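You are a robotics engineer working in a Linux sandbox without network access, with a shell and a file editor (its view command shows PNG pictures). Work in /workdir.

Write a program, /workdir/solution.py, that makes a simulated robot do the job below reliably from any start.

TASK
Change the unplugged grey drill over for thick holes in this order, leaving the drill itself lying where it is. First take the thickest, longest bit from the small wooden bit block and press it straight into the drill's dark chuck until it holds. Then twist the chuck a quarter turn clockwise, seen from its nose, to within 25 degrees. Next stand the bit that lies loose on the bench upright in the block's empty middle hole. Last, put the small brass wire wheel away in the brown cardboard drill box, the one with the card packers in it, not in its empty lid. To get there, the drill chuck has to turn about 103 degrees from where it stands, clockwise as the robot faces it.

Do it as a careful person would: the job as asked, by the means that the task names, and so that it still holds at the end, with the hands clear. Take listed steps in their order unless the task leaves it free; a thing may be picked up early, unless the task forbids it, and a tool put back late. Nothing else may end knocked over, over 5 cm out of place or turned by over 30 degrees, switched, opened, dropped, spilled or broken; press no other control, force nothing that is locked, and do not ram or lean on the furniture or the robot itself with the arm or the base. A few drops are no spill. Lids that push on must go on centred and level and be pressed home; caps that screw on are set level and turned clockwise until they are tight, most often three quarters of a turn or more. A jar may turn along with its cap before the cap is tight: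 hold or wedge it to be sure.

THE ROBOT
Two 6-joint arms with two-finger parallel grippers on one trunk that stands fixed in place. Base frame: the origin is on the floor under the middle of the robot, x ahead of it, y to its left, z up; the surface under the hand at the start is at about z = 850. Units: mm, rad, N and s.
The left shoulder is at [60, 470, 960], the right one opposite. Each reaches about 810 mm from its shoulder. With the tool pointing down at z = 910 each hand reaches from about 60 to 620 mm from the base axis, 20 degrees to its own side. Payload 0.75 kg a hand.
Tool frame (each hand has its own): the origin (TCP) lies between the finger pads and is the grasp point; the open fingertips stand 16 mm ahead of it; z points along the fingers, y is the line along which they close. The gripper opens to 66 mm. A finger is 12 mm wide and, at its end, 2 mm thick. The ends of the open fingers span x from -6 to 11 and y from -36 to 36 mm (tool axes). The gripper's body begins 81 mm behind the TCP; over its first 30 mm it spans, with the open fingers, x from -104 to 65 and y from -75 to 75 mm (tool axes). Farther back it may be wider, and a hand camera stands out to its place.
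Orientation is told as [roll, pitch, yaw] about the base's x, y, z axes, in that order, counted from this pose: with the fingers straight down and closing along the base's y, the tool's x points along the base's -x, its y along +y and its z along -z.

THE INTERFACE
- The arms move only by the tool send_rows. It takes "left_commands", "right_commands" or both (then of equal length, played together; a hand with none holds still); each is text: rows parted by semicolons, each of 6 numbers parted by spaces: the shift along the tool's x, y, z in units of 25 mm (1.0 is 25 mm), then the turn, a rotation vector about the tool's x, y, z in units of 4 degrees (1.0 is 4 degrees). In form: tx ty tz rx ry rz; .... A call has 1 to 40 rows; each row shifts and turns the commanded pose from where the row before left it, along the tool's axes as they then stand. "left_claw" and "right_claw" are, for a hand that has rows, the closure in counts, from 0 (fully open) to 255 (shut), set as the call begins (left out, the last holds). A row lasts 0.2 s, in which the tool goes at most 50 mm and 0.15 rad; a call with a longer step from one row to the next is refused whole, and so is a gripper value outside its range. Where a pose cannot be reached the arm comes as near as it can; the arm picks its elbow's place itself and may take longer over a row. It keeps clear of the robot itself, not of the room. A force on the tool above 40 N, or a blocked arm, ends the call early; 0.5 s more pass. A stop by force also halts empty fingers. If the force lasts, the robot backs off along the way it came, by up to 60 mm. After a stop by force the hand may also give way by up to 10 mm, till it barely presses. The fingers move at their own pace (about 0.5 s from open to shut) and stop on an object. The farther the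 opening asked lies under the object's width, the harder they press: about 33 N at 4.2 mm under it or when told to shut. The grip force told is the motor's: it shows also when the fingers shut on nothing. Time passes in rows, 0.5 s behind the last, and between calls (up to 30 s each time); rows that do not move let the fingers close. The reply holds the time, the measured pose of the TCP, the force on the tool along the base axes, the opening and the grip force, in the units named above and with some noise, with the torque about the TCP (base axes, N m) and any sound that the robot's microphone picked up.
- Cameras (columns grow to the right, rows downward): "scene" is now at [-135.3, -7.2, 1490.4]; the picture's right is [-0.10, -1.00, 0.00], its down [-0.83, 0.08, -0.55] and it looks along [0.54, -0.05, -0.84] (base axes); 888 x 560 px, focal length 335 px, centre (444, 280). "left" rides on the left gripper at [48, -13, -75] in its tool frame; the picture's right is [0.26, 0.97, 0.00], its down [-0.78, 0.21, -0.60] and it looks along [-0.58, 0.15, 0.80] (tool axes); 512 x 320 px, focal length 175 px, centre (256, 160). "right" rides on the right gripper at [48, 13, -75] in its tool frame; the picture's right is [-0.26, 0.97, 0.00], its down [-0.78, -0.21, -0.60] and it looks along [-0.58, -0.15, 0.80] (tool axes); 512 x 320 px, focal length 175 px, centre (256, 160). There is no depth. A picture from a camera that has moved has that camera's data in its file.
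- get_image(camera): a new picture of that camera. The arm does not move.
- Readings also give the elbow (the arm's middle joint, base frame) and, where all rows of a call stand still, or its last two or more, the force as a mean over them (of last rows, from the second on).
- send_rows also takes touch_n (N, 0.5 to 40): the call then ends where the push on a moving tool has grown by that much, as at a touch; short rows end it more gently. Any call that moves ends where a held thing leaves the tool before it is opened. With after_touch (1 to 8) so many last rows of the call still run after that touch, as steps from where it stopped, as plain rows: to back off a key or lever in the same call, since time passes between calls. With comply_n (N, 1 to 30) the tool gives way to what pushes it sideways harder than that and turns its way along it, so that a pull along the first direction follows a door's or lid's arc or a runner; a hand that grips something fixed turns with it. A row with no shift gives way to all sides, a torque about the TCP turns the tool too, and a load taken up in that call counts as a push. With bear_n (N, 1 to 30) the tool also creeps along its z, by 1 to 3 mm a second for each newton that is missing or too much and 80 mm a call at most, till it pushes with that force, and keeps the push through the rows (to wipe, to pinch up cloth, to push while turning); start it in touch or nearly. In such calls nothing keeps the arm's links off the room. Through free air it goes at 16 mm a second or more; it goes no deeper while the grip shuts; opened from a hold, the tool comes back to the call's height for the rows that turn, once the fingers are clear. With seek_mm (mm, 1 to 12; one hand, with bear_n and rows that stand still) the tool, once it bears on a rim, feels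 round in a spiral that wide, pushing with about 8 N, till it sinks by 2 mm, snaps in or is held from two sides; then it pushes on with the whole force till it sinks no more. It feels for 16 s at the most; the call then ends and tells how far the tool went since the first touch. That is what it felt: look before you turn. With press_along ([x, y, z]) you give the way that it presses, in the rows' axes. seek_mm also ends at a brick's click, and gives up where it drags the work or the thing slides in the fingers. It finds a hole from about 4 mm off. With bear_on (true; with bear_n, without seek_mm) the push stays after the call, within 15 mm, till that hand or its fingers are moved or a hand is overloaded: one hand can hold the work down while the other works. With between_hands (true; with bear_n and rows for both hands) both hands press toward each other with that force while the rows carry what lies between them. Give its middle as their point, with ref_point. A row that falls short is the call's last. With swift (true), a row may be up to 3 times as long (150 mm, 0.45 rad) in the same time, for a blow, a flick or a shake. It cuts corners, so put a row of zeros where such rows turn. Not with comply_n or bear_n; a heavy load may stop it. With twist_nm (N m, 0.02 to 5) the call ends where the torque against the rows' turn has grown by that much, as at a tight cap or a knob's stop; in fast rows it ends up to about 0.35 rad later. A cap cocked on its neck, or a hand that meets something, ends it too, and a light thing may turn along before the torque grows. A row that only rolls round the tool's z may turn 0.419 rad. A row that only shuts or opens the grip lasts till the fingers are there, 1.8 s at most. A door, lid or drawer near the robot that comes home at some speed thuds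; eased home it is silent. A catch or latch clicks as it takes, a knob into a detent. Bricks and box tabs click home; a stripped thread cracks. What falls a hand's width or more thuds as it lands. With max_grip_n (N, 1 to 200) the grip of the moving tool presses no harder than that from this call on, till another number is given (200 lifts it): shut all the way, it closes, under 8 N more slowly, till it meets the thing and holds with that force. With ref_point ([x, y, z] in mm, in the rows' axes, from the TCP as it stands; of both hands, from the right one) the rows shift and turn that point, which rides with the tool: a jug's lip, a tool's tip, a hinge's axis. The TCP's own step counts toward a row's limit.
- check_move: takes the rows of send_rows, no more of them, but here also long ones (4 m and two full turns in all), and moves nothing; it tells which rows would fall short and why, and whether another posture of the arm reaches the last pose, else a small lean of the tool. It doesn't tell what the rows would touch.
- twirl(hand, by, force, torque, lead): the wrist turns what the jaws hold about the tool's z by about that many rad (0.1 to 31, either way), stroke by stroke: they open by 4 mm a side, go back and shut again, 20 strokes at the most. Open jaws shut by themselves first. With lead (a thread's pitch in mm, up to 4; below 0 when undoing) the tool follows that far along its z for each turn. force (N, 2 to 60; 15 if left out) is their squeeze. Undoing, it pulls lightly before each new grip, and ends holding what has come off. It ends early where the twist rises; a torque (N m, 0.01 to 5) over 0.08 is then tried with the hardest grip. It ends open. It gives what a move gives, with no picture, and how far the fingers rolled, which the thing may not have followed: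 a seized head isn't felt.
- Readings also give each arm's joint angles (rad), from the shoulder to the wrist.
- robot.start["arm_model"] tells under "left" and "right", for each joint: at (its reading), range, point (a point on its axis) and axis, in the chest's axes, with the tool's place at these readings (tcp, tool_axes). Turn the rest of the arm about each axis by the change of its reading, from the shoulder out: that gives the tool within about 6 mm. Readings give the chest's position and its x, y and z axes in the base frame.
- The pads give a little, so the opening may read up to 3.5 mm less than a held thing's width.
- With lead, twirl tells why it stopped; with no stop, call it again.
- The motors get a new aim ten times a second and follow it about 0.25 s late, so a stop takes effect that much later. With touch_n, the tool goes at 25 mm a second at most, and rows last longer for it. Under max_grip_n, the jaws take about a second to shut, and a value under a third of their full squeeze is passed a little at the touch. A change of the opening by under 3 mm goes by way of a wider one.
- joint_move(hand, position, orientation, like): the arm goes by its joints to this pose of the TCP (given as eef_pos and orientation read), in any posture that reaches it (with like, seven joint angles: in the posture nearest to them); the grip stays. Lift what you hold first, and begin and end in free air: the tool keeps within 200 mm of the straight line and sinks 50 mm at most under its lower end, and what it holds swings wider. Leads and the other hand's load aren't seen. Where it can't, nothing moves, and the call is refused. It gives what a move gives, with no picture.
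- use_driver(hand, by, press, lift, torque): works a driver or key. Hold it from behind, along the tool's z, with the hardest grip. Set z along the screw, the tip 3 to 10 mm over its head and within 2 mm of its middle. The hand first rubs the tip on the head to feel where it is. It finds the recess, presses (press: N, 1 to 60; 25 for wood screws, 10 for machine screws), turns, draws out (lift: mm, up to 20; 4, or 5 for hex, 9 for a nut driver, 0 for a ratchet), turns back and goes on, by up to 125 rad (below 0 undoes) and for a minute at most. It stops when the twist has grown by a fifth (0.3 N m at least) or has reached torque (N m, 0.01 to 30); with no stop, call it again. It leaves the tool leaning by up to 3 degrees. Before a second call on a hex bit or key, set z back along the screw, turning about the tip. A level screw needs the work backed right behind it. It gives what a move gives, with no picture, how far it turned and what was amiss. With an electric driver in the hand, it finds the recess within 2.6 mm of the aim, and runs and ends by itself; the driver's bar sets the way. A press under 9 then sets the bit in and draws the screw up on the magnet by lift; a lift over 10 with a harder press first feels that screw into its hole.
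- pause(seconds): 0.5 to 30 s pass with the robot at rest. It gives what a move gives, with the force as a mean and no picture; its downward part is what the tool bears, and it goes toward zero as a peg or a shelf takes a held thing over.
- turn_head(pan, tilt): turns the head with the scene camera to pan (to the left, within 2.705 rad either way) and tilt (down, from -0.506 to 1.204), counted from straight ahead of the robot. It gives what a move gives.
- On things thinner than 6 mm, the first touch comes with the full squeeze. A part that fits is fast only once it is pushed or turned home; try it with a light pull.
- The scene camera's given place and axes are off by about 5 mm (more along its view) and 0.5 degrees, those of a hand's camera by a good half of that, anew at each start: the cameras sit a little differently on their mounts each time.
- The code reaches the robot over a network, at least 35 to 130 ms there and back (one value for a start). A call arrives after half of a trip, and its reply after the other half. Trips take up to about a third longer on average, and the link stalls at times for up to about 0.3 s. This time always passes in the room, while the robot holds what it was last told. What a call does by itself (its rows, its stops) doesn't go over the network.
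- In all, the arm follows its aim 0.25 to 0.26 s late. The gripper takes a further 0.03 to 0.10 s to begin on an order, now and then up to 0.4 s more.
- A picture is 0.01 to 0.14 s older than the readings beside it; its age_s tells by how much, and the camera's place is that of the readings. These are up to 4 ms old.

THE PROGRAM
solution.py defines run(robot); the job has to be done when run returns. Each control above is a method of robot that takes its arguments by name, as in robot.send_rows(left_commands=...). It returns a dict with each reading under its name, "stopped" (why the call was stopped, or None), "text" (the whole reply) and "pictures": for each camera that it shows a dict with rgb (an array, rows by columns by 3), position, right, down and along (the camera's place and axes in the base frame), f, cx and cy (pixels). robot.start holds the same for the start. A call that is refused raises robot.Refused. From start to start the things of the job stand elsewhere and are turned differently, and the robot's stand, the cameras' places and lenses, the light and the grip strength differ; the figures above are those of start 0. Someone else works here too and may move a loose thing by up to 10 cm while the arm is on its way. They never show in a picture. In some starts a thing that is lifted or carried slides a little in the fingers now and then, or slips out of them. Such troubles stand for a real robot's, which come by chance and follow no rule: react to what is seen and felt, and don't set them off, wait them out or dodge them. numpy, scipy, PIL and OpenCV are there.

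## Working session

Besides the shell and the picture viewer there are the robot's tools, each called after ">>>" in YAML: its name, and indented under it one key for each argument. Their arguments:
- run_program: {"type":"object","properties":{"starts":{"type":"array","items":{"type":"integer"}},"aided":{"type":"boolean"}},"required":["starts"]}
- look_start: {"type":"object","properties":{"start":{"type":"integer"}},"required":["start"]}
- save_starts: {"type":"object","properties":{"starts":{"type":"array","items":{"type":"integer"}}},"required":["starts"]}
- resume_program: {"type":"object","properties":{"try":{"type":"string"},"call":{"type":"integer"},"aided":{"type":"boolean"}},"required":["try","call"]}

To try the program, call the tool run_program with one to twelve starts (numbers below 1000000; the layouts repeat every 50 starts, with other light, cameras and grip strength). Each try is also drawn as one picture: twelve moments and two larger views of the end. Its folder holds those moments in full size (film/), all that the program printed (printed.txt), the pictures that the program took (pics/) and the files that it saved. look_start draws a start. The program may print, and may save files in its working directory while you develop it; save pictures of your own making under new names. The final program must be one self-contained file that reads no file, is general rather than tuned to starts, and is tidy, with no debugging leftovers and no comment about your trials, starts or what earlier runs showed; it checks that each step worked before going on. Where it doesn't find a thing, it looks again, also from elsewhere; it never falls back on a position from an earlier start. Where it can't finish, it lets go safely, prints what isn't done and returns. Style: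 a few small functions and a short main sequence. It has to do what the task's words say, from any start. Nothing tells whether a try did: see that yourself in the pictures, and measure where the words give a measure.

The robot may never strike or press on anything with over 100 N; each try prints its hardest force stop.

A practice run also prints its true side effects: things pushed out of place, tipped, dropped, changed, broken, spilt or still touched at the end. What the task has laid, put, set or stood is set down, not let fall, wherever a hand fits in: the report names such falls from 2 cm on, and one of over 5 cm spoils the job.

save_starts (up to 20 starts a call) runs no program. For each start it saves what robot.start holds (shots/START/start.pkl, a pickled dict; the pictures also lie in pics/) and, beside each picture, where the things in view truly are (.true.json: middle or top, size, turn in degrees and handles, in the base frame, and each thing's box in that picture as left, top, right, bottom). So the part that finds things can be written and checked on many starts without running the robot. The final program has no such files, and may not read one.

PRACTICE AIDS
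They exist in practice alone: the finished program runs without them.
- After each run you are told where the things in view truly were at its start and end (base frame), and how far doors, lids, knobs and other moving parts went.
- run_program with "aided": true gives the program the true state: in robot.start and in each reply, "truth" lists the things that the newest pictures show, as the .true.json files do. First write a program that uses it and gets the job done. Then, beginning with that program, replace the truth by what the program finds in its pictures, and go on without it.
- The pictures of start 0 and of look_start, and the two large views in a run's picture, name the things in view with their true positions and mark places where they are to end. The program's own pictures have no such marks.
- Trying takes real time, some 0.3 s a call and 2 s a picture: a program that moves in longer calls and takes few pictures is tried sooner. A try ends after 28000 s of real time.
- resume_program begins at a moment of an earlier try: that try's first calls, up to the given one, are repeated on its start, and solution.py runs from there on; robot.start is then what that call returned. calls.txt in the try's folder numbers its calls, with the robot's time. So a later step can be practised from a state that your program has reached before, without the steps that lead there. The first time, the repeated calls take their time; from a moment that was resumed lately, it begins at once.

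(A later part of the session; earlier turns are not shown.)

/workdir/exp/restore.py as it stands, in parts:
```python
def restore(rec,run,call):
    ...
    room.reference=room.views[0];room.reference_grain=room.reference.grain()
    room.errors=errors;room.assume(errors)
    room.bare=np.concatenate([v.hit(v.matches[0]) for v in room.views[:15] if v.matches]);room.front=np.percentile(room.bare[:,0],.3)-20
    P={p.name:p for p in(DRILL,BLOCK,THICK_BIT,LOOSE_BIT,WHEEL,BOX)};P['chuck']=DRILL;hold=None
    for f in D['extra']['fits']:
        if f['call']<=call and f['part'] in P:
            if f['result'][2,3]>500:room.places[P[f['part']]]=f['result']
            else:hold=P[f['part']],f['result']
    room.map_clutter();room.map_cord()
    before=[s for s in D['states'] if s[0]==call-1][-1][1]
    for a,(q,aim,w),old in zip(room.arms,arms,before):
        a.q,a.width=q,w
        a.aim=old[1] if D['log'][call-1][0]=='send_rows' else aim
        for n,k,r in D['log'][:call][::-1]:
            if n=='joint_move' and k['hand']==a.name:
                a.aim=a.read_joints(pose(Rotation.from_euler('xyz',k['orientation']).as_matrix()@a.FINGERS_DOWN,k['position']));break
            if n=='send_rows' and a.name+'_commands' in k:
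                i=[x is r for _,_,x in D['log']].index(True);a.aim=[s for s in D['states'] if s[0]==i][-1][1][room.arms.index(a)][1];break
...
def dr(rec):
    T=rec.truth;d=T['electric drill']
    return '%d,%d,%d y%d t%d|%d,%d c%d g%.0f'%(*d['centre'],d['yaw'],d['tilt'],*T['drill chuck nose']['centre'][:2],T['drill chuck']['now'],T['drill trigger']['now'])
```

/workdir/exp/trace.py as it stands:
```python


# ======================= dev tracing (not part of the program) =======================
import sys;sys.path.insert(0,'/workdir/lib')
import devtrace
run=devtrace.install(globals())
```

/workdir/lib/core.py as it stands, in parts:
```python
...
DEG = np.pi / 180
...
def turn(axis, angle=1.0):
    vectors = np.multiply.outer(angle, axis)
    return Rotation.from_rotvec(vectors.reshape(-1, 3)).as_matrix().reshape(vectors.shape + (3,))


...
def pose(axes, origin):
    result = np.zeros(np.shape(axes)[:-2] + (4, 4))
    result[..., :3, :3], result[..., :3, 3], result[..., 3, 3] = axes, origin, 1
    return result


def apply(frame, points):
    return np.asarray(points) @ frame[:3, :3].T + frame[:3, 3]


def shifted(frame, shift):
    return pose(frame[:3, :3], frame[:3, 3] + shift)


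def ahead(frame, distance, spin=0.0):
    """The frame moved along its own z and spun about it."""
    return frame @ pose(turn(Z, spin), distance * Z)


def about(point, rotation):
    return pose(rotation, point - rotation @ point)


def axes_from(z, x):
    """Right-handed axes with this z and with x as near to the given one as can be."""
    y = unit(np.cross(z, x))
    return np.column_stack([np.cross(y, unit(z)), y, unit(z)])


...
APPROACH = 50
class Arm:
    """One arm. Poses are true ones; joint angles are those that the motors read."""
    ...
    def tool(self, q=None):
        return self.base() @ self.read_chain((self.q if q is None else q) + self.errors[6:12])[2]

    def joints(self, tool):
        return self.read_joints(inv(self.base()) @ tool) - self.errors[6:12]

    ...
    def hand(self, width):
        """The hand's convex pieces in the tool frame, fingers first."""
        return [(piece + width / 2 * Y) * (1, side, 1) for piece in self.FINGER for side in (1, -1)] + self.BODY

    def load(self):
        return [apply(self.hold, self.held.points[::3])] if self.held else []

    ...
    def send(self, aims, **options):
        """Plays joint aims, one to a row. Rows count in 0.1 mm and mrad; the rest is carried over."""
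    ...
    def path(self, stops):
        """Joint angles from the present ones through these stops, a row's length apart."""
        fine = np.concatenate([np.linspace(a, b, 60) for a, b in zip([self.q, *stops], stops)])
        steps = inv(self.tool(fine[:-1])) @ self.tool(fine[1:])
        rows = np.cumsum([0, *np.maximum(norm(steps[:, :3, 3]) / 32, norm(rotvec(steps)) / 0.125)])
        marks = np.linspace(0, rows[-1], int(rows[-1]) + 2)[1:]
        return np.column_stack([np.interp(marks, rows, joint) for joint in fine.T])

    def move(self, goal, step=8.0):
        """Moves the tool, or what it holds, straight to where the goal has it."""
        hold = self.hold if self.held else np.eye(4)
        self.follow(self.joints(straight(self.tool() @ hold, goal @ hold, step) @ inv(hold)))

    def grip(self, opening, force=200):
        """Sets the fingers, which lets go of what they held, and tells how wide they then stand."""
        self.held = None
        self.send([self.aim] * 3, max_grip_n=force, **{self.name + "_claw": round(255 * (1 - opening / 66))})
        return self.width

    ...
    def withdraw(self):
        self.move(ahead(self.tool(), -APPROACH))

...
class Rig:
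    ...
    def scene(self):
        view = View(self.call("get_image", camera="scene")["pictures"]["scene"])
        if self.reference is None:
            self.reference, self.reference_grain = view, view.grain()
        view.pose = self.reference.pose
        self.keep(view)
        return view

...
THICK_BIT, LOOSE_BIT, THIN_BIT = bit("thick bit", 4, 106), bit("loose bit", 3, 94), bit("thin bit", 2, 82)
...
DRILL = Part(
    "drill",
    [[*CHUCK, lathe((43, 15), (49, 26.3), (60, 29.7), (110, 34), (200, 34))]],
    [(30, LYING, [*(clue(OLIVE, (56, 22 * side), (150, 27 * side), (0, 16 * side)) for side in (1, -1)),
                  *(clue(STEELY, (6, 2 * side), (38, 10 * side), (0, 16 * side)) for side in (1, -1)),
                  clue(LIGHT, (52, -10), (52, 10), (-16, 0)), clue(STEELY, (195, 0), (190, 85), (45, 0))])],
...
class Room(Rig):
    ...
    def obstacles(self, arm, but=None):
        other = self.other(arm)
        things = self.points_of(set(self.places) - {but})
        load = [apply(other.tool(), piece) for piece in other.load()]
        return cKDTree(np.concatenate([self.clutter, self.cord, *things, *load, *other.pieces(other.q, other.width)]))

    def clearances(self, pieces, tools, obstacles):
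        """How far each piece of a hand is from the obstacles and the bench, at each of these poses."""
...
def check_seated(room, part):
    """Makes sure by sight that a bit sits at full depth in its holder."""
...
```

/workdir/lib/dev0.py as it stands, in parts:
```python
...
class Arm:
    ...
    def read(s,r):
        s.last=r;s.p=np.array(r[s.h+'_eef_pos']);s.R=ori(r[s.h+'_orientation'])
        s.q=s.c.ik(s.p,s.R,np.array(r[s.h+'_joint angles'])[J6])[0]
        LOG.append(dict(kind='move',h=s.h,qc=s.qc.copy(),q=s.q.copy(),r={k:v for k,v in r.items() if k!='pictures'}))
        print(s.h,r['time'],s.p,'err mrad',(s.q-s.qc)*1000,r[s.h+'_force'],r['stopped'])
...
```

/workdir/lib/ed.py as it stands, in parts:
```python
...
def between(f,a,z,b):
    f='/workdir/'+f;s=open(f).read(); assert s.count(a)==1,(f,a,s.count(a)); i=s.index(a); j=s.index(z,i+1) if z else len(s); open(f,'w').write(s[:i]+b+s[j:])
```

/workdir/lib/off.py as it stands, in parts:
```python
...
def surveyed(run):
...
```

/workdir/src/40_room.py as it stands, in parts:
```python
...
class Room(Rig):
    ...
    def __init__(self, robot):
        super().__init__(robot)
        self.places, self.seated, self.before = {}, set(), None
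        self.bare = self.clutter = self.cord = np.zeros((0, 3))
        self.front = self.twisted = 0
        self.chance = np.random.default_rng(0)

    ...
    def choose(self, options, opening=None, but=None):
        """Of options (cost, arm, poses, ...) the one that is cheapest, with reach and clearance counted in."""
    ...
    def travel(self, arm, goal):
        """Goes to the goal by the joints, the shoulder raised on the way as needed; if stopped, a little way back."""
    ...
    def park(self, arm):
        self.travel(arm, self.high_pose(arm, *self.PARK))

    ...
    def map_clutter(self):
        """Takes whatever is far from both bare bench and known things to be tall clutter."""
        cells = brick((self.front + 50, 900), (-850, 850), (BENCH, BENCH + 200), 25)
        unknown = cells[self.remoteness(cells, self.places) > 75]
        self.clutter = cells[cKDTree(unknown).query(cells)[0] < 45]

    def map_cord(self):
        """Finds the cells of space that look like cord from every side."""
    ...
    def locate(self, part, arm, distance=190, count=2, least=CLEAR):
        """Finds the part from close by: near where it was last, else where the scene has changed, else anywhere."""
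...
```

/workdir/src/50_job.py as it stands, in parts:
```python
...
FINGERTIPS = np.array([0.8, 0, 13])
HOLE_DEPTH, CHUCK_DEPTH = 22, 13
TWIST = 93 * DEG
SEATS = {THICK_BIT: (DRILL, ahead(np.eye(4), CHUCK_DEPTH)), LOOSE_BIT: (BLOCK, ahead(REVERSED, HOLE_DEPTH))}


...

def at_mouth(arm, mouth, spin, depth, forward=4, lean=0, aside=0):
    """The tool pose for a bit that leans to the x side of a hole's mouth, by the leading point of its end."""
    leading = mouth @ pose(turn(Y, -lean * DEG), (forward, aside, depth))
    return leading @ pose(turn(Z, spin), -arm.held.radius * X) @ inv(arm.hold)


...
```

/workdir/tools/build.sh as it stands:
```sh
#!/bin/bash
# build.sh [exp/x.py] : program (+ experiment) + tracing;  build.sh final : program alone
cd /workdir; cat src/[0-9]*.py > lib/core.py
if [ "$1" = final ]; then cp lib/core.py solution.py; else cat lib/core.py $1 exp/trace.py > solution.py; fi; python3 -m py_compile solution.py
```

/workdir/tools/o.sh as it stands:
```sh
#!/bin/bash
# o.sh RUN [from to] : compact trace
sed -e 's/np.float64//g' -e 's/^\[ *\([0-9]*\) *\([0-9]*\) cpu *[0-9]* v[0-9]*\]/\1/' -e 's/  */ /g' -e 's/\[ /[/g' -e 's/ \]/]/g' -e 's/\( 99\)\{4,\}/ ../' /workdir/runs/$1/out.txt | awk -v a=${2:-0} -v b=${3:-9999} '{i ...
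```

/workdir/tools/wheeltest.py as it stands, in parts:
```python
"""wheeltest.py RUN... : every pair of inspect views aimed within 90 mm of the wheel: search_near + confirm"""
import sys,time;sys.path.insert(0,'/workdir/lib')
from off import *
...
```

View /workdir/view/a.png

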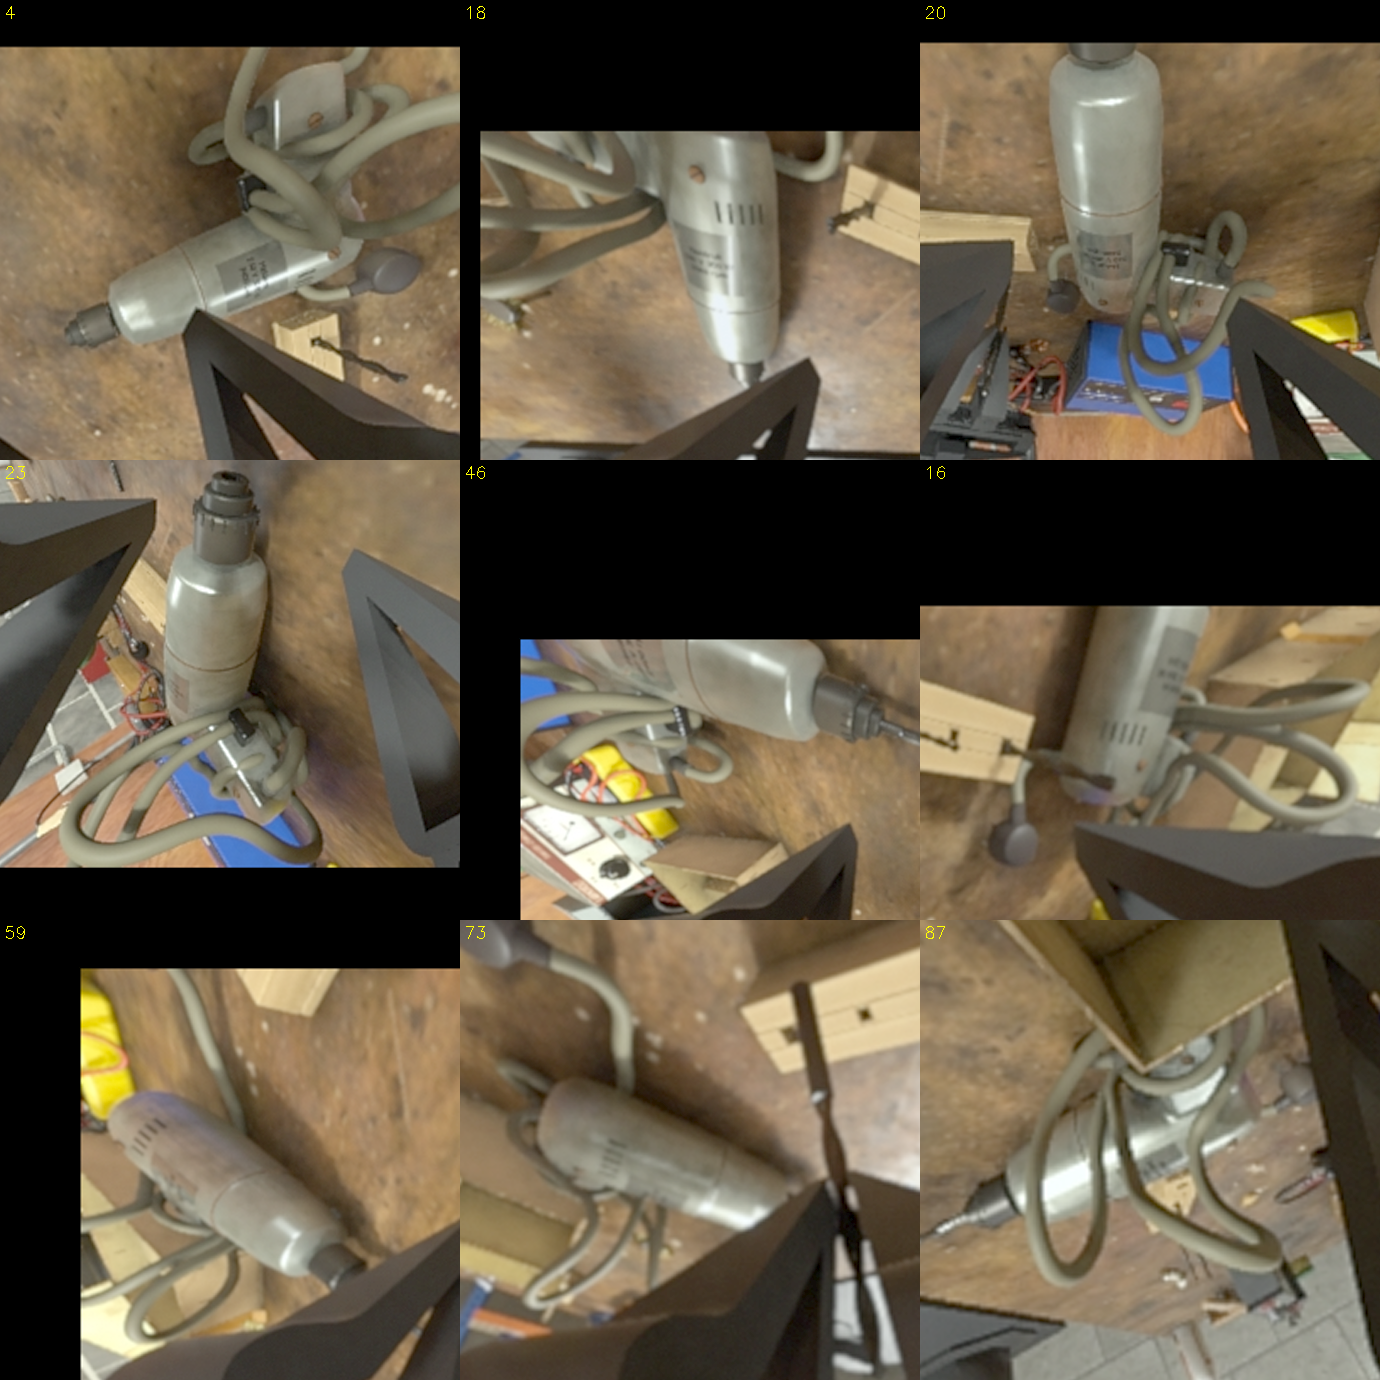

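```bash
cd /workdir && cat > tools/drift.py <<'E'
"""drift.py [from] : drill drift by phase in B layouts"""
import sys,pickle,glob,re,numpy as np
for f in sorted(glob.glob('/workdir/runs/*/log.pkl')):
    run=f.split('/')[-2]
    if run<(sys.argv[1] if len(sys.argv)>1 else '015'):continue
    D=pickle.load(open(f,'rb'));T={};H=[]
    for n,k,r in D['log']:
        for t in r.get('truth') or []:
            if 'centre' in t:T[t['name']]=t
        if 'electric drill' in T:H.append((*T['electric drill']['centre'],T['electric drill']['yaw'],*T.get('grey drill cord',{'centre':(0,0,0)})['centre'],T['drill chuck']['now'],T.get('drill trigger',{}).get('now',0),k.get('max_grip_n',0)==8))
    if not H:continue
    H=np.array(H,float)
    if H[0,3]>-12 and len(sys.argv)<3:continue
    i=int(H[:,-1].argmax())-1 if H[:,-1].any() else len(H)-1
    d=lambda j:'%4.0f %4.0f y%4.0f'%(*(H[j]-H[0])[[0,1,3]],)
    print(run.ljust(14),len(H),'before twist',d(i),'| end',d(-1),'cord',(H[-1]-H[0])[4:7].astype(int),'chuck %.0f trig max %.1f'%(H[-1,7],H[:,8].max()))
E
python3 tools/drift.py
```

```text
019_start0     245 before twist    7   -7 y  -3 | end    7   -7 y  -3 cord [ 5 -7 -2] chuck -70 trig max 0.7
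020_start0     522 before twist    6   38 y  13 | end    6   38 y  13 cord [ 3 45 -3] chuck -72 trig max 1.8
021_start16    371 before twist    3   50 y  17 | end    3   50 y  17 cord [-3 59 -6] chuck -94 trig max 1.6
022_start0     299 before twist    2    4 y   1 | end    4   18 y   9 cord [ 2 25 -2] chuck -105 trig max 0.7
022_start10    331 before twist    0    0 y   0 | end    0    0 y   0 cord [0 0 0] chuck 13 trig max -0.0
022_start7     350 before twist   15   28 y  11 | end   15   28 y  11 cord [10 37 -4] chuck -103 trig max 3.0
023_start15    321 before twist   17   23 y  10 | end   17   23 y  10 cord [13 32 -4] chuck 1 trig max 1.2
023_start16    338 before twist   53   38 y  -5 | end   53   38 y  -5 cord [42 48  0] chuck 38 trig max 4.1
023_start19    312 before twist    5    7 y   2 | end    4    6 y   3 cord [ 3  8 -1] chuck -86 trig max 0.6
023_start22    188 before twist    0    0 y   0 | end    0    0 y   0 cord [0 0 0] chuck 13 trig max -0.0
024_start15    195 before twist   16   36 y   6 | end   16   36 y   6 cord [14 42 -4] chuck 14 trig max 3.2
024_start16    234 before twist    5    9 y   1 | end    5    9 y   0 cord [ 3  9 -2] chuck -79 trig max 0.9
024_start22    203 before twist    2    2 y   0 | end    2    2 y   0 cord [1 3 0] chuck 13 trig max -0.0
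025_start15    235 before twist   12   35 y  10 | end   10   44 y  15 cord [ 7 55 -2] chuck -84 trig max 1.7
025_start22    250 before twist    3    6 y   2 | end    4    6 y   2 cord [2 7 0] chuck -81 trig max 0.3
025_start24    167 before twist    2    5 y   1 | end    2    5 y   1 cord [ 2  7 -1] chuck -83 trig max -0.0
025_start28    257 before twist   23   -3 y   0 | end   23   -3 y   0 cord [20  3 -5] chuck 2 trig max 2.2
025_start32    231 before twist    4   11 y   2 | end    4   12 y   2 cord [ 3 14 -5] chuck -80 trig max 0.6
025_start38    260 before twist    4   12 y   5 | end    4   11 y   6 cord [ 2 17 -1] chuck -77 trig max 0.2
026_start15    403 before twist    8   18 y   4 | end    8   18 y   4 cord [ 7 19 -3] chuck 11 trig max -0.0
026_start28    382 before twist    4    6 y   2 | end    4    6 y   2 cord [2 7 0] chuck 11 trig max 0.6
026_start38    369 before twist    2    6 y   3 | end    2    6 y   3 cord [1 8 0] chuck 13 trig max 0.7
026_start40    381 before twist    4    6 y   2 | end    4    6 y   2 cord [ 2  7 -1] chuck 13 trig max 0.5
027_start65    344 before twist    9   21 y   6 | end    9   14 y   2 cord [ 7 20 -3] chuck -103 trig max 1.5
027_start94    379 before twist   11   21 y   7 | end   11   22 y   7 cord [10 27 -3] chuck -83 trig max 2.0
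032_start107   389 before twist    2    4 y   0 | end    3   58 y  27 cord [-13  87 -14] chuck -109 trig max 6.2
032_start116   440 before twist    6   11 y   1 | end    6   17 y   3 cord [ 4 19 -3] chuck -105 trig max 1.4
032_start122   444 before twist   18   56 y  22 | end   20   50 y  20 cord [11 70 -4] chuck -89 trig max 2.8
033_start107   91 before twist   -2  -25 y -14 | end   15  -40 y -33 cord [  4 -62   1] chuck -71 trig max 4.2
```

```bash
cd /workdir && cat runs/033_start107/out.txt | cut -c1-330
```

```text
W open w45.5 487,25,891 y-21 t8|357,36 c14 g-0 ; = ; =
[   4   272 cpu   5 v50] grip right 34.7
W grip 2 w36.7 487,11,891 y-29 t10|360,41 c9 g-0 ; 487,11,891 y-29 t9|359,41 c8 g-0 ; 487,10,891 y-29 t9|360,41 c8 g-0 ; 485,0,891 y-35 t9|362,44 c6 g-0 ; = ; = ; = ; = ; 485,0,891 y-35 t9|361,44 c6 g-0
W open w45.4 485,0,891 y-35 t9|362,44 c6 g-0 ; = ; = ; = ; =
[  18   288 cpu   5 v50] grip right 36.4
W grip 8 w36.4 485,0,891 y-35 t9|362,44 c5 g-0 ; 485,0,891 y-35 t9|362,44 c6 g-0 ; = ; 485,0,891 y-35 t9|361,44 c6 g-0 ; = ; = ; = ; = ; =
W open w46.8 485,0,891 y-35 t9|362,44 c6 g-0 ; = ; = ; = ; =
[  32   304 cpu   5 v50] grip right 33.8
W grip 8 w33.9 491,9,891 y-30 t8|364,42 c2 g0 ; 489,-1,890 y-36 t7|366,44 c0 g-0 ; = ; 489,-2,890 y-36 t8|366,44 c0 g-0 ; 489,-2,890 y-36 t7|367,44 c0 g-0 ; 490,-1,890 y-35 t7|367,43 c0 g-0 ; = ; = ; 492,5,889 y-32 t6|367,42 c-3 g0
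W open w45.4 492,4,890 y-32 t7|366,41 c-1 g-0 ; 492,3,890 y-32 t7|367,41 c-1 g0 ; 492,3,890 y-33 t7|367,42 c-1 g0 ; 492,2,889 y-34 t7|368,42 c-1 g0 ; 493,2,889 y-34 t7|369,43 c-1 g0
[  46   319 cpu   5 v50] grip right 31.8
   [call 47 heard: click]
W grip 30 w0.0 493,1,889 y-33 t7|369,41 c-4 g1 ; 501,17,888 y-26 t9|373,40 c-38 g4 ; = ; 495,-15,890 y-46 t9|383,52 c-69 g-0 ; = ; = ; = ; = ; =
W open w45.6 505,0,889 y-42 t7|388,58 c-65 g0 ; 505,0,889 y-42 t7|387,58 c-65 g0 ; 505,0,889 y-42 t8|387,58 c-65 g0 ; 505,0,889 y-42 t8|387,57 c-65 g0 ; =
[  60   335 cpu   5 v50] grip right 0.1
W grip w0.1 505,0,889 y-42 t8|387,57 c-73 g0 ; = ; =
W yaw -5 w0.1 505,0,889 y-42 t8|387,57 c-73 g0 ; = ; =
W yaw -5 w0.1 505,0,889 y-42 t8|387,57 c-73 g0 ; = ; =
W yaw 5 w0.1 505,0,889 y-42 t8|387,57 c-73 g0 ; = ; =
W yaw 5 w0.1 505,0,889 y-42 t8|387,57 c-73 g0 ; = ; =
W yaw 5 w0.1 505,0,889 y-42 t8|387,57 c-73 g0 ; = ; =
W yaw 5 w0.1 505,0,889 y-42 t8|387,57 c-73 g0 ; = ; =
W yaw -5 w0.1 505,0,889 y-42 t8|387,57 c-73 g0 ; = ; =
W yaw -5 w0.1 505,0,889 y-42 t8|387,57 c-73 g0 ; = ; =
W open w46.0 502,-15,892 y-54 t14|399,67 c-71 g-0 ; = ; = ; = ; =
[  91   372 cpu   5 v50] END real 182 s rss 456
```

```bash
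cd /workdir && cat lib/ed.py && cp -r src /tmp/src_032 && python3 tools/drift.py 025 all | awk '{print $1,$(NF-3)}' | tr '\n' ';'; cat > /tmp/e.py <<'E'
import sys;sys.path.insert(0,'/workdir/lib')
def sub(f,a,b):
    f='/workdir/'+f;s=open(f).read();assert s.count(a)==1,(a,s.count(a));open(f,'w').write(s.replace(a,b))
sub('src/50_job.py','''def at_mouth(arm,''','''def creep(room):
    """How far the drill's middle lies to the right of where it lay at first."""
    return apply(inv(room.home) @ room.places[DRILL], DRILL_MIDDLE)[1]


def push_drill_back(room):
    """Pushes the drill back with shut fingers if it has crept aside on its cord."""
    for _ in range(3):
        drill, aside = room.places[DRILL], creep(room)
        arm, out = (room.right, Y) if aside > 0 else (room.left, -Y)
        if abs(aside) < MOST_CREEP or arm.held:
            return
        options = []
        for rise, slant, spin in product((35, 45, 55), (35, 50, 65), range(0, 360, 30)):
            back = np.sin(rise * DEG) * X + np.cos(rise * DEG) * (np.cos(slant * DEG) * out - np.sin(slant * DEG) * Z)
            axes = axes_from(-back, X) @ turn(Z, spin * DEG)
            touch = drill @ pose(axes, DRILL_MIDDLE + 33 * out - 5 * X - axes @ FINGERTIPS)
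            start, end = (shifted(touch, way * drill[:3, :3] @ out * (1, 1, 0)) for way in (12, -abs(aside)))
            options.append((slant / 20, arm, [ahead(start, -APPROACH), start, end]))
        _, (before, start, end) = room.choose(options, 1, but=DRILL)
        arm.grip(0, 8)
        room.travel(arm, before)
        arm.move(start)
        arm.move(end, 3)
        arm.withdraw()
        room.places[DRILL] = drill @ about(20 * Z, turn(X, aside / 100))
        room.park(arm)
        arm.grip(66)
        room.locate(DRILL, arm, 240)
        room.park(arm)


def at_mouth(arm,''')
sub('src/50_job.py','''TWIST = 93 * DEG
''','''TWIST = 93 * DEG
DRILL_MIDDLE, MOST_CREEP = 120 * Z, 18
''')
sub('src/40_room.py','self.places, self.seated, self.before = {}, set(), None','self.places, self.seated = {}, set()\n        self.before = self.home = None  # the scene after the last step, and the drill\'s first place')
sub('exp/restore.py','''    room.map_clutter();room.map_cord()
''','''    room.home=[f for f in D['extra']['fits'] if f['part']=='drill'][0]['result']
    A=room.views;room.views=A[:20];now=room.places[DRILL];room.places[DRILL]=room.home;room.map_clutter();room.map_cord();room.views=A;room.places[DRILL]=now
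''')
E
python3 /tmp/e.py; tools/o.sh 032_start107 0 60 | head -20;  tools/o.sh 032_start122 285 305
```

```text
def sub(f,a,b):
    f='/workdir/'+f;s=open(f).read(); assert s.count(a)==1,(f,a,s.count(a)); open(f,'w').write(s.replace(a,b))
def between(f,a,z,b):
    f='/workdir/'+f;s=open(f).read(); assert s.count(a)==1,(f,a,s.count(a)); i=s.index(a); j=s.index(z,i+1) if z else len(s); open(f,'w').write(s[:i]+b+s[j:])
025_start15 -84;025_start22 -81;025_start24 -83;025_start28 2;025_start32 -80;025_start38 -77;026_start15 11;026_start26 -4;026_start28 11;026_start38 13;026_start40 13;027_start52 -98;027_start58 -92;027_start65 -103;027_start68 -95;027_start91 -90;027_start94 -83;029_start12 1;029_start2 1;029_start3 1;029_start30 1;029_start33 1;029_start5 1;032_start104 -91;032_start107 -109;032_start116 -105;032_start122 -89;032_start135 -91;032_start148 -95;033_start107 -71;layout 7
50 fit#0 drill [343.9 37.3 874.8] d [-0. 0. 0.] c 0.50 [0.48 0.3 0.47 0.34] err [-4.7 0.7 1.5]
50 fit#1 bit block [475.2 -162.3 880.5] d [0. 0. 0.] c 0.48 [0.4 0.43 0.47 0.37] err [-4.8 -0.2 0.5]
50 fit#2 loose bit [358.1 -179.9 853.1] d [0. -0. 0.] c 0.64 [0.59 0.56 0.6 0.57] err [-4.9 0.5 0.1]
50 fit#3 wire wheel [441.6 237. 891.1] d [-0. 0. 0.] c 0.61 [0. 0. 0. 0.] err [-4.4 0.2 -0.2]
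50 fit#4 drill box [613.9 308.2 925.2] d [0. 0. -0.] c 0.46 [0.34 0. 0.28 0.2] err [-5.1 -1.4 1.2]
60 fit#5 bit block [475.1 -162.1 881.1] d [0.2 0.1 0.6] c 0.49 [0.46 0.5 0.47] err [-4.8 -0.1 1.1]
60 fit#6 thick bit [492.3 -123.7 859.1] d [0. 0. 0.1] c 0.22 [0.12 0.25 0.3] err [-4.3 -0. 1.1]
60 fit#7 thin bit [458.1 -200.4 859.1] d [-0. 0.1 0.] c 0.32 [0.32 0.28 0.27] err 
60 fit#8 thick bit [458.2 -200.6 859.1] d [0.1 -0.3 -0.1] c 0.05 [0.03 0.06 0.08] err [-36.8 -77.7 1.1]
60 fit#9 thin bit [492.4 -123.7 859.2] d [-0. -0. 0.] c 0.09 [0.05 0.1 0.12] err 
60 fit#10 thick bit [492.3 -123.7 859.1] d [0. 0. 0.1] c 0.22 [0.12 0.25 0.3] err [-4.3 -0. 1.1]
60 choose take right clear [21 21 24 45 24 99 48 99] q [0.42 0.94 0.82 0.82 1.46 -1.68]
285 let go right drill [399 -12 877] -53.1 electric [505 21 891] -1.0 9 twisted 61.7
285 choose plan_stroke right clear [1 7 22 24 44 24 16 99] q [1.16 0.62 1.4 -0.75 0.75 -1.5] [-15 30 1] 0.55
289 fit#88 drill [365.8 -9.2 874.3] d [-0.1 -0.2 0.] c 0.88 [0.88] err [-5.2 2.7 -0.]
291 settle right 1 [0.2 0.2 1.1] 
292 grip right 32.4
295 let go right drill [399 -12 877] -88.6 electric [505 21 891] -1.0 8 twisted 93.0
301 fit#89 drill [365.6 -9.2 874.] d [-0.3 0. -0.2] c 0.90 [0.87 0.88] err [-6.4 2.7 -0.3]
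301 fit#90 thick bit [378.9 -9.4 875.4] d [0. 0. 0.3] c 0.55 [0.48 0.58] err [-4.8 2.1 0.]
301 DONE twist_chuck thick [331 -11 870] -94.0 96 drill [399 -12 877] -88.6 medium [316 -230 853] -90.0 90 drill [456 -192 865] -17.0 0 wire [304 179 
```

```bash
cd /workdir && cat > exp/e16.py <<'E'
def main(rec):
    from rec import layout
    run,call=('032_start107',244) if rec.start['time']<330 else ('032_start122',301)
    room=restore(rec,run,call);room.seated.add(THICK_BIT)
    print('creep',creep(room),dr(rec))
    mv=Arm.move
    def mv2(arm,*a,**k): mv(arm,*a,**k);print('moved',apply(arm.tool(),FINGERTIPS).round(0),rec.last[arm.name+'_force'],dr(rec))
    Arm.move=mv2
    room.park(room.right)
    push_drill_back(room)
    print('creep',creep(room),dr(rec))
    check_seated(room,THICK_BIT)
LIMIT=900
E
tools/build.sh "exp/restore.py exp/e16.py"; sed -n '244p' runs/032_start107/calls.txt | cut -c1-100; sed -n '301p' runs/032_start122/calls.txt | cut -c1-100
cat > /tmp/a.py <<'E'
import sys;sys.path.insert(0,'/workdir/lib')
from off import *
import core
class Stop(Exception):pass
for run in ('032_start107','032_start122','027_start94','025_start28','026_start40','032_start104'):
    R,D=surveyed(run);R.home=R.places[DRILL]
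    ch=R.choose
    def choose(o,op,but):
        r=ch(o,op,but);arm=r[0]
        print(run,a,arm.name,np.minimum(R.clearances(arm.hand(1),r[1],R.obstacles(arm,but)).min(1),99).astype(int),arm.joints(r[1][-1]),r[1][-1][:3,2],r[1][-1][:3,0]);raise Stop
    R.choose=choose
    for a in (.25,.45,-.3):
        R.places[DRILL]=R.home@about(20*Z,turn(X,a))
        try:push_drill_back(R)
        except Stop:pass
        except Trouble as e:print(run,a,e)
E
python3 /tmp/a.py
```

```text
244 333.2 s get_image
301 385.1 s get_image
032_start107 0.25 left [25 26 25 30  9 31 52 72] [-0.95  0.73  1.57  2.03  0.39 -0.73] [ 0.74 -0.45 -0.49] [0.53 0.85 0.02]
032_start107 0.45 left [20 22 24 28 18 19 10 70] [-1.02  0.78  1.49  1.69  0.56 -2.65] [ 0.81 -0.31 -0.49] [-0.58 -0.32 -0.75]
032_start107 -0.3 right [25 28 38 59 27 67 70 94] [ 1.09  0.75  1.41 -1.21  0.63  0.08] [ 0.74  0.18 -0.65] [ 0.28 -0.96  0.06]
032_start122 0.25 left [23 21 42 22 16 25 39 99] [-0.99  0.86  1.12  0.57  0.54 -1.84] [ 0.56 -0.33 -0.76] [-0.77 -0.53 -0.34]
032_start122 0.45 left [25 23 31 33 23 26 46 88] [-1.06  0.88  1.19  1.09  0.58  0.62] [ 0.73 -0.27 -0.63] [0.6  0.7  0.39]
032_start122 -0.3 right [26 24 31 33 26 30 41 92] [ 1.01  0.64  1.62 -1.32  0.58 -2.5 ] [ 0.74  0.18 -0.65] [0.06 0.94 0.33]
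027_start94 0.25 left [26 25 36 38 45 29 18 99] [-0.88  0.97  0.91  0.35  0.61  2.07] [ 0.56 -0.33 -0.76] [0.82 0.07 0.57]
027_start94 0.45 left [25 23 34 42 48 29 21 99] [-0.92  1.01  0.84  0.49  0.73  1.77] [ 0.61 -0.23 -0.76] [0.79 0.24 0.56]
027_start94 -0.3 right [25 27 46 63 51 81 85 99] [ 0.86  0.73  1.34 -0.72  0.63 -0.42] [ 0.62  0.14 -0.77] [ 0.28 -0.96  0.06]
025_start28 0.25 left [26 25 30 31 32 29 10 99] [-1.03  1.01  0.84  0.47  0.66  1.76] [ 0.57 -0.33 -0.75] [0.81 0.07 0.58]
025_start28 0.45 left [28 25 34 27 20 41 65 92] [-1.09  1.02  0.92  0.9   0.66  0.14] [ 0.73 -0.27 -0.63] [ 0.35  0.94 -0.  ]
025_start28 -0.3 right [26 28 47 64 41 80 85 99] [ 0.9   0.54  1.67 -0.94  0.56 -0.27] [ 0.63  0.14 -0.77] [ 0.29 -0.96  0.07]
026_start40 0.25 left [25 25 29 37 32 30 18 99] [-0.91  0.99  0.86  0.42  0.65  2.03] [ 0.56 -0.33 -0.76] [0.82 0.07 0.57]
026_start40 0.45 left [22 24 42 31 22 21 41 99] [-0.89  0.98  0.88  0.36  0.62 -1.52] [ 0.54 -0.36 -0.76] [-0.81 -0.48 -0.34]
026_start40 -0.3 right [21 14 39 24 31 67 71 94] [ 0.91  0.72  1.47 -1.21  0.54 -0.07] [ 0.74  0.18 -0.65] [ 0.28 -0.96  0.06]
032_start104 0.25 left [25 17 32 28 26 23 99 99] [-0.82  0.94  0.92  0.15  0.67  1.96] [ 0.43 -0.38 -0.82] [0.88 0.39 0.29]
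032_start104 0.45 left [ 9 11 27 31 14 49 27 99] [-0.86  0.96  0.89  0.35  0.73 -2.06] [ 0.5  -0.28 -0.82] [-0.49 -0.87  0.  ]
032_start104 -0.3 right [20 22 17 18 21 11 19 99] [ 0.84  0.91  0.97 -0.48  0.86 -1.1 ] [ 0.57  0.08 -0.82] [ 0.52 -0.8   0.29]
```

```bash
cd /workdir && cat > /tmp/e.py <<'E'
import sys;sys.path.insert(0,'/workdir/lib')
from ed import *
between('src/50_job.py','def push_drill_back','def at_mouth','''def push_drill_back(room):
    """Pushes the drill back with shut fingers if it has crept aside on its cord."""
    for _ in range(3):
        drill, aside = room.places[DRILL], creep(room)
        arm, out = (room.right, Y) if aside > 0 else (room.left, -Y)
        if abs(aside) < MOST_CREEP or arm.held:
            return
        options = []
        for rise, slant, spin in product((0.8, 1.2, 1.7), (0.4, 0.8, 1.3), range(0, 360, 20)):
            axes = axes_from(slant * Z - rise * X - out, X) @ turn(Z, spin * DEG)
            beside = drill @ pose(axes, DRILL_MIDDLE + 45 * out - 5 * X - axes @ FINGERTIPS)
            options.append((rise + slant, arm, [ahead(beside, -APPROACH), beside]))
        _, (above, beside) = room.choose(options, 1)
        arm.grip(0, 8)
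        room.travel(arm, above)
        arm.move(beside)
        arm.move(shifted(beside, (12 + abs(aside)) * drill[:3, :3] @ out), 3)
        arm.withdraw()
        room.places[DRILL] = drill @ about(20 * Z, turn(X, aside / 100))
        room.park(arm)
        arm.grip(66)
        room.locate(DRILL, arm, 240)
        room.park(arm)


''')
E
python3 /tmp/e.py; tools/build.sh "exp/restore.py exp/e16.py"; sed -i 's/<330/<350/' exp/e16.py;  tools/build.sh "exp/restore.py exp/e16.py"; sed -i 's/def choose(o,op,but)/def choose(o,op,but=None)/' /tmp/a.py; python3 /tmp/a.py
```

```text
032_start107 0.25 left [11  8 34 31 17 35 52 99] [-0.63  0.7   1.45 -1.    0.5   0.41] [ 0.23 -0.67 -0.7 ] [-0.9   0.13 -0.42]
032_start107 0.45 left [11  7 41 28 17 47 66 99] [-0.69  0.63  1.48 -0.48  0.44 -0.28] [ 0.31 -0.51 -0.8 ] [-0.94 -0.01 -0.35]
032_start107 -0.3 right [ 8 11 24 32 32 99 33 90] [ 1.13  0.66  1.59 -1.34  0.68  2.59] [ 0.77  0.14 -0.62] [-0.6   0.49 -0.63]
032_start122 0.25 left [11  7 32 27 20 26 68 99] [-0.76  0.81  1.18 -0.43  0.59 -0.17] [ 0.22 -0.55 -0.81] [-0.92  0.17 -0.36]
032_start122 0.45 left [11  7 41 28 35 99 65 99] [-0.79  0.72  1.35 -0.3   0.43 -0.46] [ 0.32 -0.51 -0.8 ] [-0.93 -0.02 -0.36]
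032_start122 -0.3 right [ 8 11 24 29 31 44 32 89] [ 1.05  0.56  1.78 -1.46  0.64  2.61] [ 0.77  0.14 -0.62] [-0.6   0.49 -0.64]
027_start94 0.25 left [11  8 38 31 17 38 51 99] [-0.63  0.9   1.08 -0.83  0.58  0.21] [ 0.24 -0.67 -0.7 ] [-0.9   0.12 -0.42]
027_start94 0.45 left [11  7 41 28 36 49 66 99] [-0.69  0.84  1.13 -0.41  0.57 -0.35] [ 0.32 -0.51 -0.8 ] [-0.93 -0.02 -0.36]
027_start94 -0.3 right [ 8 11 24 32 32 99 33 90] [ 0.92  0.62  1.67 -1.39  0.58  2.6 ] [ 0.77  0.14 -0.62] [-0.6   0.49 -0.63]
025_start28 0.25 left [11  7 34 25 18 27 68 99] [-0.82  0.92  0.97 -0.38  0.64 -0.44] [ 0.22 -0.55 -0.81] [-0.91  0.17 -0.37]
025_start28 0.45 left [11  7 41 28 29 99 66 99] [-0.84  0.82  1.16 -0.23  0.48 -0.74] [ 0.32 -0.51 -0.8 ] [-0.93 -0.02 -0.36]
025_start28 -0.3 right [ 8 11 24 32 32 99 32 89] [ 0.97  0.46  1.95 -1.6   0.6   2.75] [ 0.78  0.14 -0.61] [-0.6   0.48 -0.64]
026_start40 0.25 left [11  8 38 31 17 38 52 99] [-0.66  0.92  1.04 -0.71  0.62  0.12] [ 0.24 -0.67 -0.7 ] [-0.9   0.12 -0.42]
026_start40 0.45 left [11  7 41 28 35 99 67 99] [-0.71  0.86  1.09 -0.3   0.61 -0.42] [ 0.31 -0.51 -0.8 ] [-0.94 -0.02 -0.35]
026_start40 -0.3 right [ 8 11 24 32 33 99 34 90] [ 0.93  0.63  1.66 -1.42  0.58  2.48] [ 0.77  0.14 -0.62] [-0.6   0.49 -0.63]
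032_start104 0.25 left [11  7 32 28 63 47 33 99] [-0.73  0.86  1.05 -0.13  0.69 -0.69] [ 0.31 -0.43 -0.85] [-0.95 -0.17 -0.27]
032_start104 0.45 left [ 7  8 28 39 38 27 99 99] [-0.78  0.78  1.2   0.08  0.6   2.08] [ 0.39 -0.36 -0.85] [0.9  0.35 0.27]
032_start104 -0.3 right [ 6 10 15 15 13 21 17 99] [ 0.78  0.7   1.43 -0.77  0.43  1.79] [ 0.65  0.24 -0.72] [-0.74  0.41 -0.53]
```

```bash
cd /workdir && sed -i 's/shifted(beside, (12 + abs(aside)) \* drill/shifted(beside, -(12 + abs(aside)) * drill/' src/50_job.py && tools/build.sh "exp/restore.py exp/e16.py" && grep -n "12 + abs" solution.py
```

```text
1112:        arm.move(shifted(beside, -(12 + abs(aside)) * drill[:3, :3] @ out), 3)
```

>>> resume_program:
  try: "032_start107"
  call: 244
  aided: true

```text
start 107: the program ran to its end; ended at 531 s after 62 calls; force stops 0; side effects: drill was pushed out of place; picture: runs/034_start107/film.png
truly, at the start (base frame, mm): drill chuck nose middle [355.0, 34.0, 874.0], turned 92.0 degrees; drill chuck middle [374.0, 27.0, 877.0], turned to 12.8 degrees (shut 0.0, open 360.0); medium drill bit middle [316.0, -180.0, 853.0], turned -90.0 degrees; bit block slot top [480.0, -162.0, 857.0], turned 66.0 degrees; wire wheel middle [446.0, 237.0, 874.0], turned 164.0 degrees; cardboard drill box top [619.0, 310.0, 853.0], turned -85.0 degrees; thin drill bit middle [463.0, -200.0, 899.0], turned 66.0 degrees; thick drill bit middle [497.0, -124.0, 911.0], turned 66.0 degrees; drill trigger middle [518.0, 22.0, 896.0], slid to -0.0 (shut 0.0, open 7.0); electric drill middle [485.0, 21.0, 892.0], turned -21.0 degrees; drill bit block middle [480.0, -162.0, 865.0], turned 66.0 degrees; grey drill cord middle [547.0, 20.0, 911.0]; drill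 plug middle [567.0, -114.0, 872.0], turned -102.0 degrees; cardboard drill box middle [619.0, 310.0, 887.0], turned -85.0 degrees
truly, at the end (base frame, mm): drill chuck nose middle [517.0, -120.0, 874.0], turned -27.0 degrees; drill chuck middle [527.0, -102.0, 876.0], turned to -108.7 degrees (shut 0.0, open 360.0); medium drill bit middle [316.0, -180.0, 853.0], turned -90.0 degrees; bit block slot top [516.0, -182.0, 857.0], turned 57.0 degrees; wire wheel middle [446.0, 237.0, 874.0], turned 164.0 degrees; cardboard drill box top [619.0, 310.0, 853.0], turned -85.0 degrees; thick drill bit middle [495.0, -162.0, 869.0], turned -45.0 degrees; thin drill bit middle [493.0, -218.0, 899.0], turned 57.0 degrees; drill bit block middle [516.0, -182.0, 865.0], turned 57.0 degrees; electric drill middle [545.0, 8.0, 884.0], turned 62.0 degrees; drill trigger middle [549.0, 42.0, 885.0], slid to -0.0 (shut 0.0, open 7.0); grey drill cord middle [551.0, 57.0, 896.0]; wood chip middle [543.0, -395.0, 852.0], turned -120.0 degrees; blue charger plug middle [644.0, -358.0, 868.0], turned 159.0 degrees; drill plug middle [721.0, 22.0, 871.0], turned -31.0 degrees; blue charger black clamp lever middle [723.0, -310.0, 857.0], turned to -0.0 degrees (shut 0.0, open 28.0)
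truly, parts that move: drill chuck turns from 0 (shut) to 360 (open) degrees: 12.8 at the start, -109.3 to 16.4 on the way, -108.7 at the end; drill trigger slides from 0 (shut) to 7 (open) mm: -0 at the start, -0 to 6.2 on the way, -0 at the end; inner bench outlet switch turns from 0 (shut) to 48 (open) degrees: 0 at the start, 0 to 0 on the way, 0 at the end; multimeter dial turns from 0 (shut) to 180 (open) degrees: 0 at the start, 0 to 0 on the way, 0 at the end; start key slides from 0 (shut) to 2 (open) mm: -0 at the start, -0 to -0 on the way, -0 at the end; rate key slides from 0 (shut) to 2 (open) mm: -0 at the start, -0 to -0 on the way, -0 at the end; blue charger black clamp lever turns from 0 (shut) to 28 (open) degrees: -0 at the start, -0 to -0 on the way, -0 at the end
```

```bash
cd /workdir; tools/o.sh 034_start107
```

```text
creep -52.08354469108363 488,79,883 y6 t8|366,31 c-109 g-0
2 choose push_drill_back left clear [11 7 41 28 22 99 65 99] q [-0.67 0.64 1.48 -0.51 0.42 -0.23]
3 grip left 0.0
moved [462. 81. 883.] [-20.8, 12.4, 10.3] 508,65,883 y3 t8|384,23 c-109 g-0
moved [470. 16. 893.] [-20.3, 14.9, 7.4] 521,28,885 y34 t6|435,-71 c-109 g-0
moved [453. 42. 931.] [13.9, -13.1, -3.6] 520,29,884 y34 t8|435,-71 c-109 g-0
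7 let go left drill [452 -60 877] -109.3 electric [520 29 884] 34.0 8 twisted 0.0
15 fit#0 drill [345.8 44. 878.] d [5.6 1.8 -10.2] c -0.02 [-0.01 -0.03] err [-82.9 111.9 3.7]
15 fit#1 drill [425.7 -75.8 874.1] d [0. -0. 0.] c 0.69 [0.59 0.75] err [-3.6 -0.8 -0.2]
15 fit#2 drill [425.8 -76.1 873.3] d [-0.8 0.4 -0.2] c 0.69 [0.6 0.74] err [-3.5 -1.1 -0.9]
21 fit#3 drill [425.3 -74.8 874.6] d [1.3 -1.4 0.4] c 0.64 [0.5 0.77] err [-3.9 0.1 0.2]
22 choose push_drill_back left clear [8 7 18 18 16 31 20 47] q [-1.03 0.94 1.14 1.23 0.85 -1.06]
23 grip left 0.0
moved [489. 20. 887.] [-17.4, 10.6, 10.3] 529,22,884 y42 t8|459,-89 c-109 g-0
moved [508. -10. 886.] [-20.1, 20.4, 8.5] 545,8,884 y62 t8|517,-120 c-108 g-0
moved [465. -8. 910.] [11.2, -20.2, -5.2] 545,8,884 y62 t8|517,-120 c-108 g-0
27 let go left drill [526 -102 877] -108.7 electric [545 8 884] 62.0 8 twisted 0.0
27 travel left clear [13 21 23 34 49 47 ..]
35 fit#4 drill [421.2 -71.2 869.6] d [-4.8 0.1 -2.5] c 0.09 [-0.04 0.2] err [-89.3 51.3 -5.2]
35 fit#5 drill [507.9 -125.1 875.7] d [-0. -0. -0.] c 0.38 [0.52 0.23] err [-5.7 1.1 1.4]
35 fit#6 drill [509.3 -125.7 873.9] d [-1.8 1.5 -0.1] c 0.38 [0.53 0.24] err [-4.5 0.4 -0.3]
41 fit#7 drill [508.7 -125.5 875.2] d [1.2 -0.6 0.1] c 0.59 [0.64 0.55] err [-5. 0.7 0.8]
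42 choose push_drill_back left clear [6 5 12 4 5 15 23 68] q [-1.06 1.26 0.54 1.11 1.2 -2.65]
43 grip left 0.0
43 travel left clear [99 .. 46 99 33 13 4 2 14]
moved [517. -5. 879.] [-19.4, 23.2, 4.3] 546,8,884 y62 t7|517,-120 c-108 g-0
moved [536. -13. 869.] [-20.2, 27.5, 1.7] 546,8,884 y62 t8|518,-120 c-108 g-0
moved [481. -23. 876.] [15.0, -30.4, -5.9] 545,8,884 y62 t8|517,-120 c-108 g-0
47 let go left drill [527 -102 876] -108.7 electric [545 8 884] 62.0 8 twisted 0.0
47 travel left clear [10 2 18 28 44 ..]
52 choose inspect left clear [99 19 99 28 ..] q [-1.11 0.92 0.73 0.73 1.08 2.55]
55 fit#8 drill [504.7 -123.7 880.7] d [5.5 1.3 -0.2] c 0.59 [0.64 0.55] err [-8.7 2.4 7.]
creep -27.621637343599147 545,8,884 y62 t8|517,-120 c-108 g-0
62 fit#9 drill [508.9 -126.2 875.2] d [-5.5 5. -0.2] c 0.51 [0.5 0.5] err [-4.8 -0. 1.9]
62 fit#10 thick bit [515.4 -113.4 876.1] d [-0.4 -0.3 1.3] c 0.39 [0.42 0.32] err [-4.7 2.4 0.4]
62 END real 226 s rss 498
```

```bash
cd /workdir && cp src/50_job.py /tmp/job_pushback.py && cp /tmp/src_032/* src/ && cat > exp/e15.py <<'E'
def main(rec):
    room=restore(rec,'032_start107',199);arm=room.right
    def st():
        T=rec.truth
        return dr(rec)+' n%d p%d cord %d,%d,%d plug %d,%d,%d y%d t%d'%(T['drill chuck nose']['centre'][2],T['drill chuck nose']['tilt']-90,*T['grey drill cord']['centre'],*T['drill plug']['centre'],T['drill plug']['yaw'],T['drill plug']['tilt'])
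    def watch(name,n):
        last=None;print('W',name,'w%.1f'%arm.width,rec.t)
        for i in range(n):
            s=st()
            if s!=last:print('   ',i,s)
            last=s
            r=rec.check_move(left_commands='0 0 0 0 0 0')
            if 'truth' not in r: rec.turn_head(pan=0,tilt=.9)
    room.scene()
    print(list(rec.check_move(left_commands='0 0 0 0 0 0')))
    watch('open',5)
    for f in (8,8,8):
        arm.send([arm.aim],max_grip_n=f,right_claw=255);watch('grip %d'%f,30)
        arm.send([arm.aim],max_grip_n=200,right_claw=77);watch('open',20)
LIMIT=900
E
sed -i 's/^    room.home=.*$/    home=[f for f in D["extra"]["fits"] if f["part"]=="drill"][0]["result"]/; s/=room.home;/=home;/' exp/restore.py; tools/build.sh "exp/restore.py exp/e15.py"
```

```text
(no output)
```

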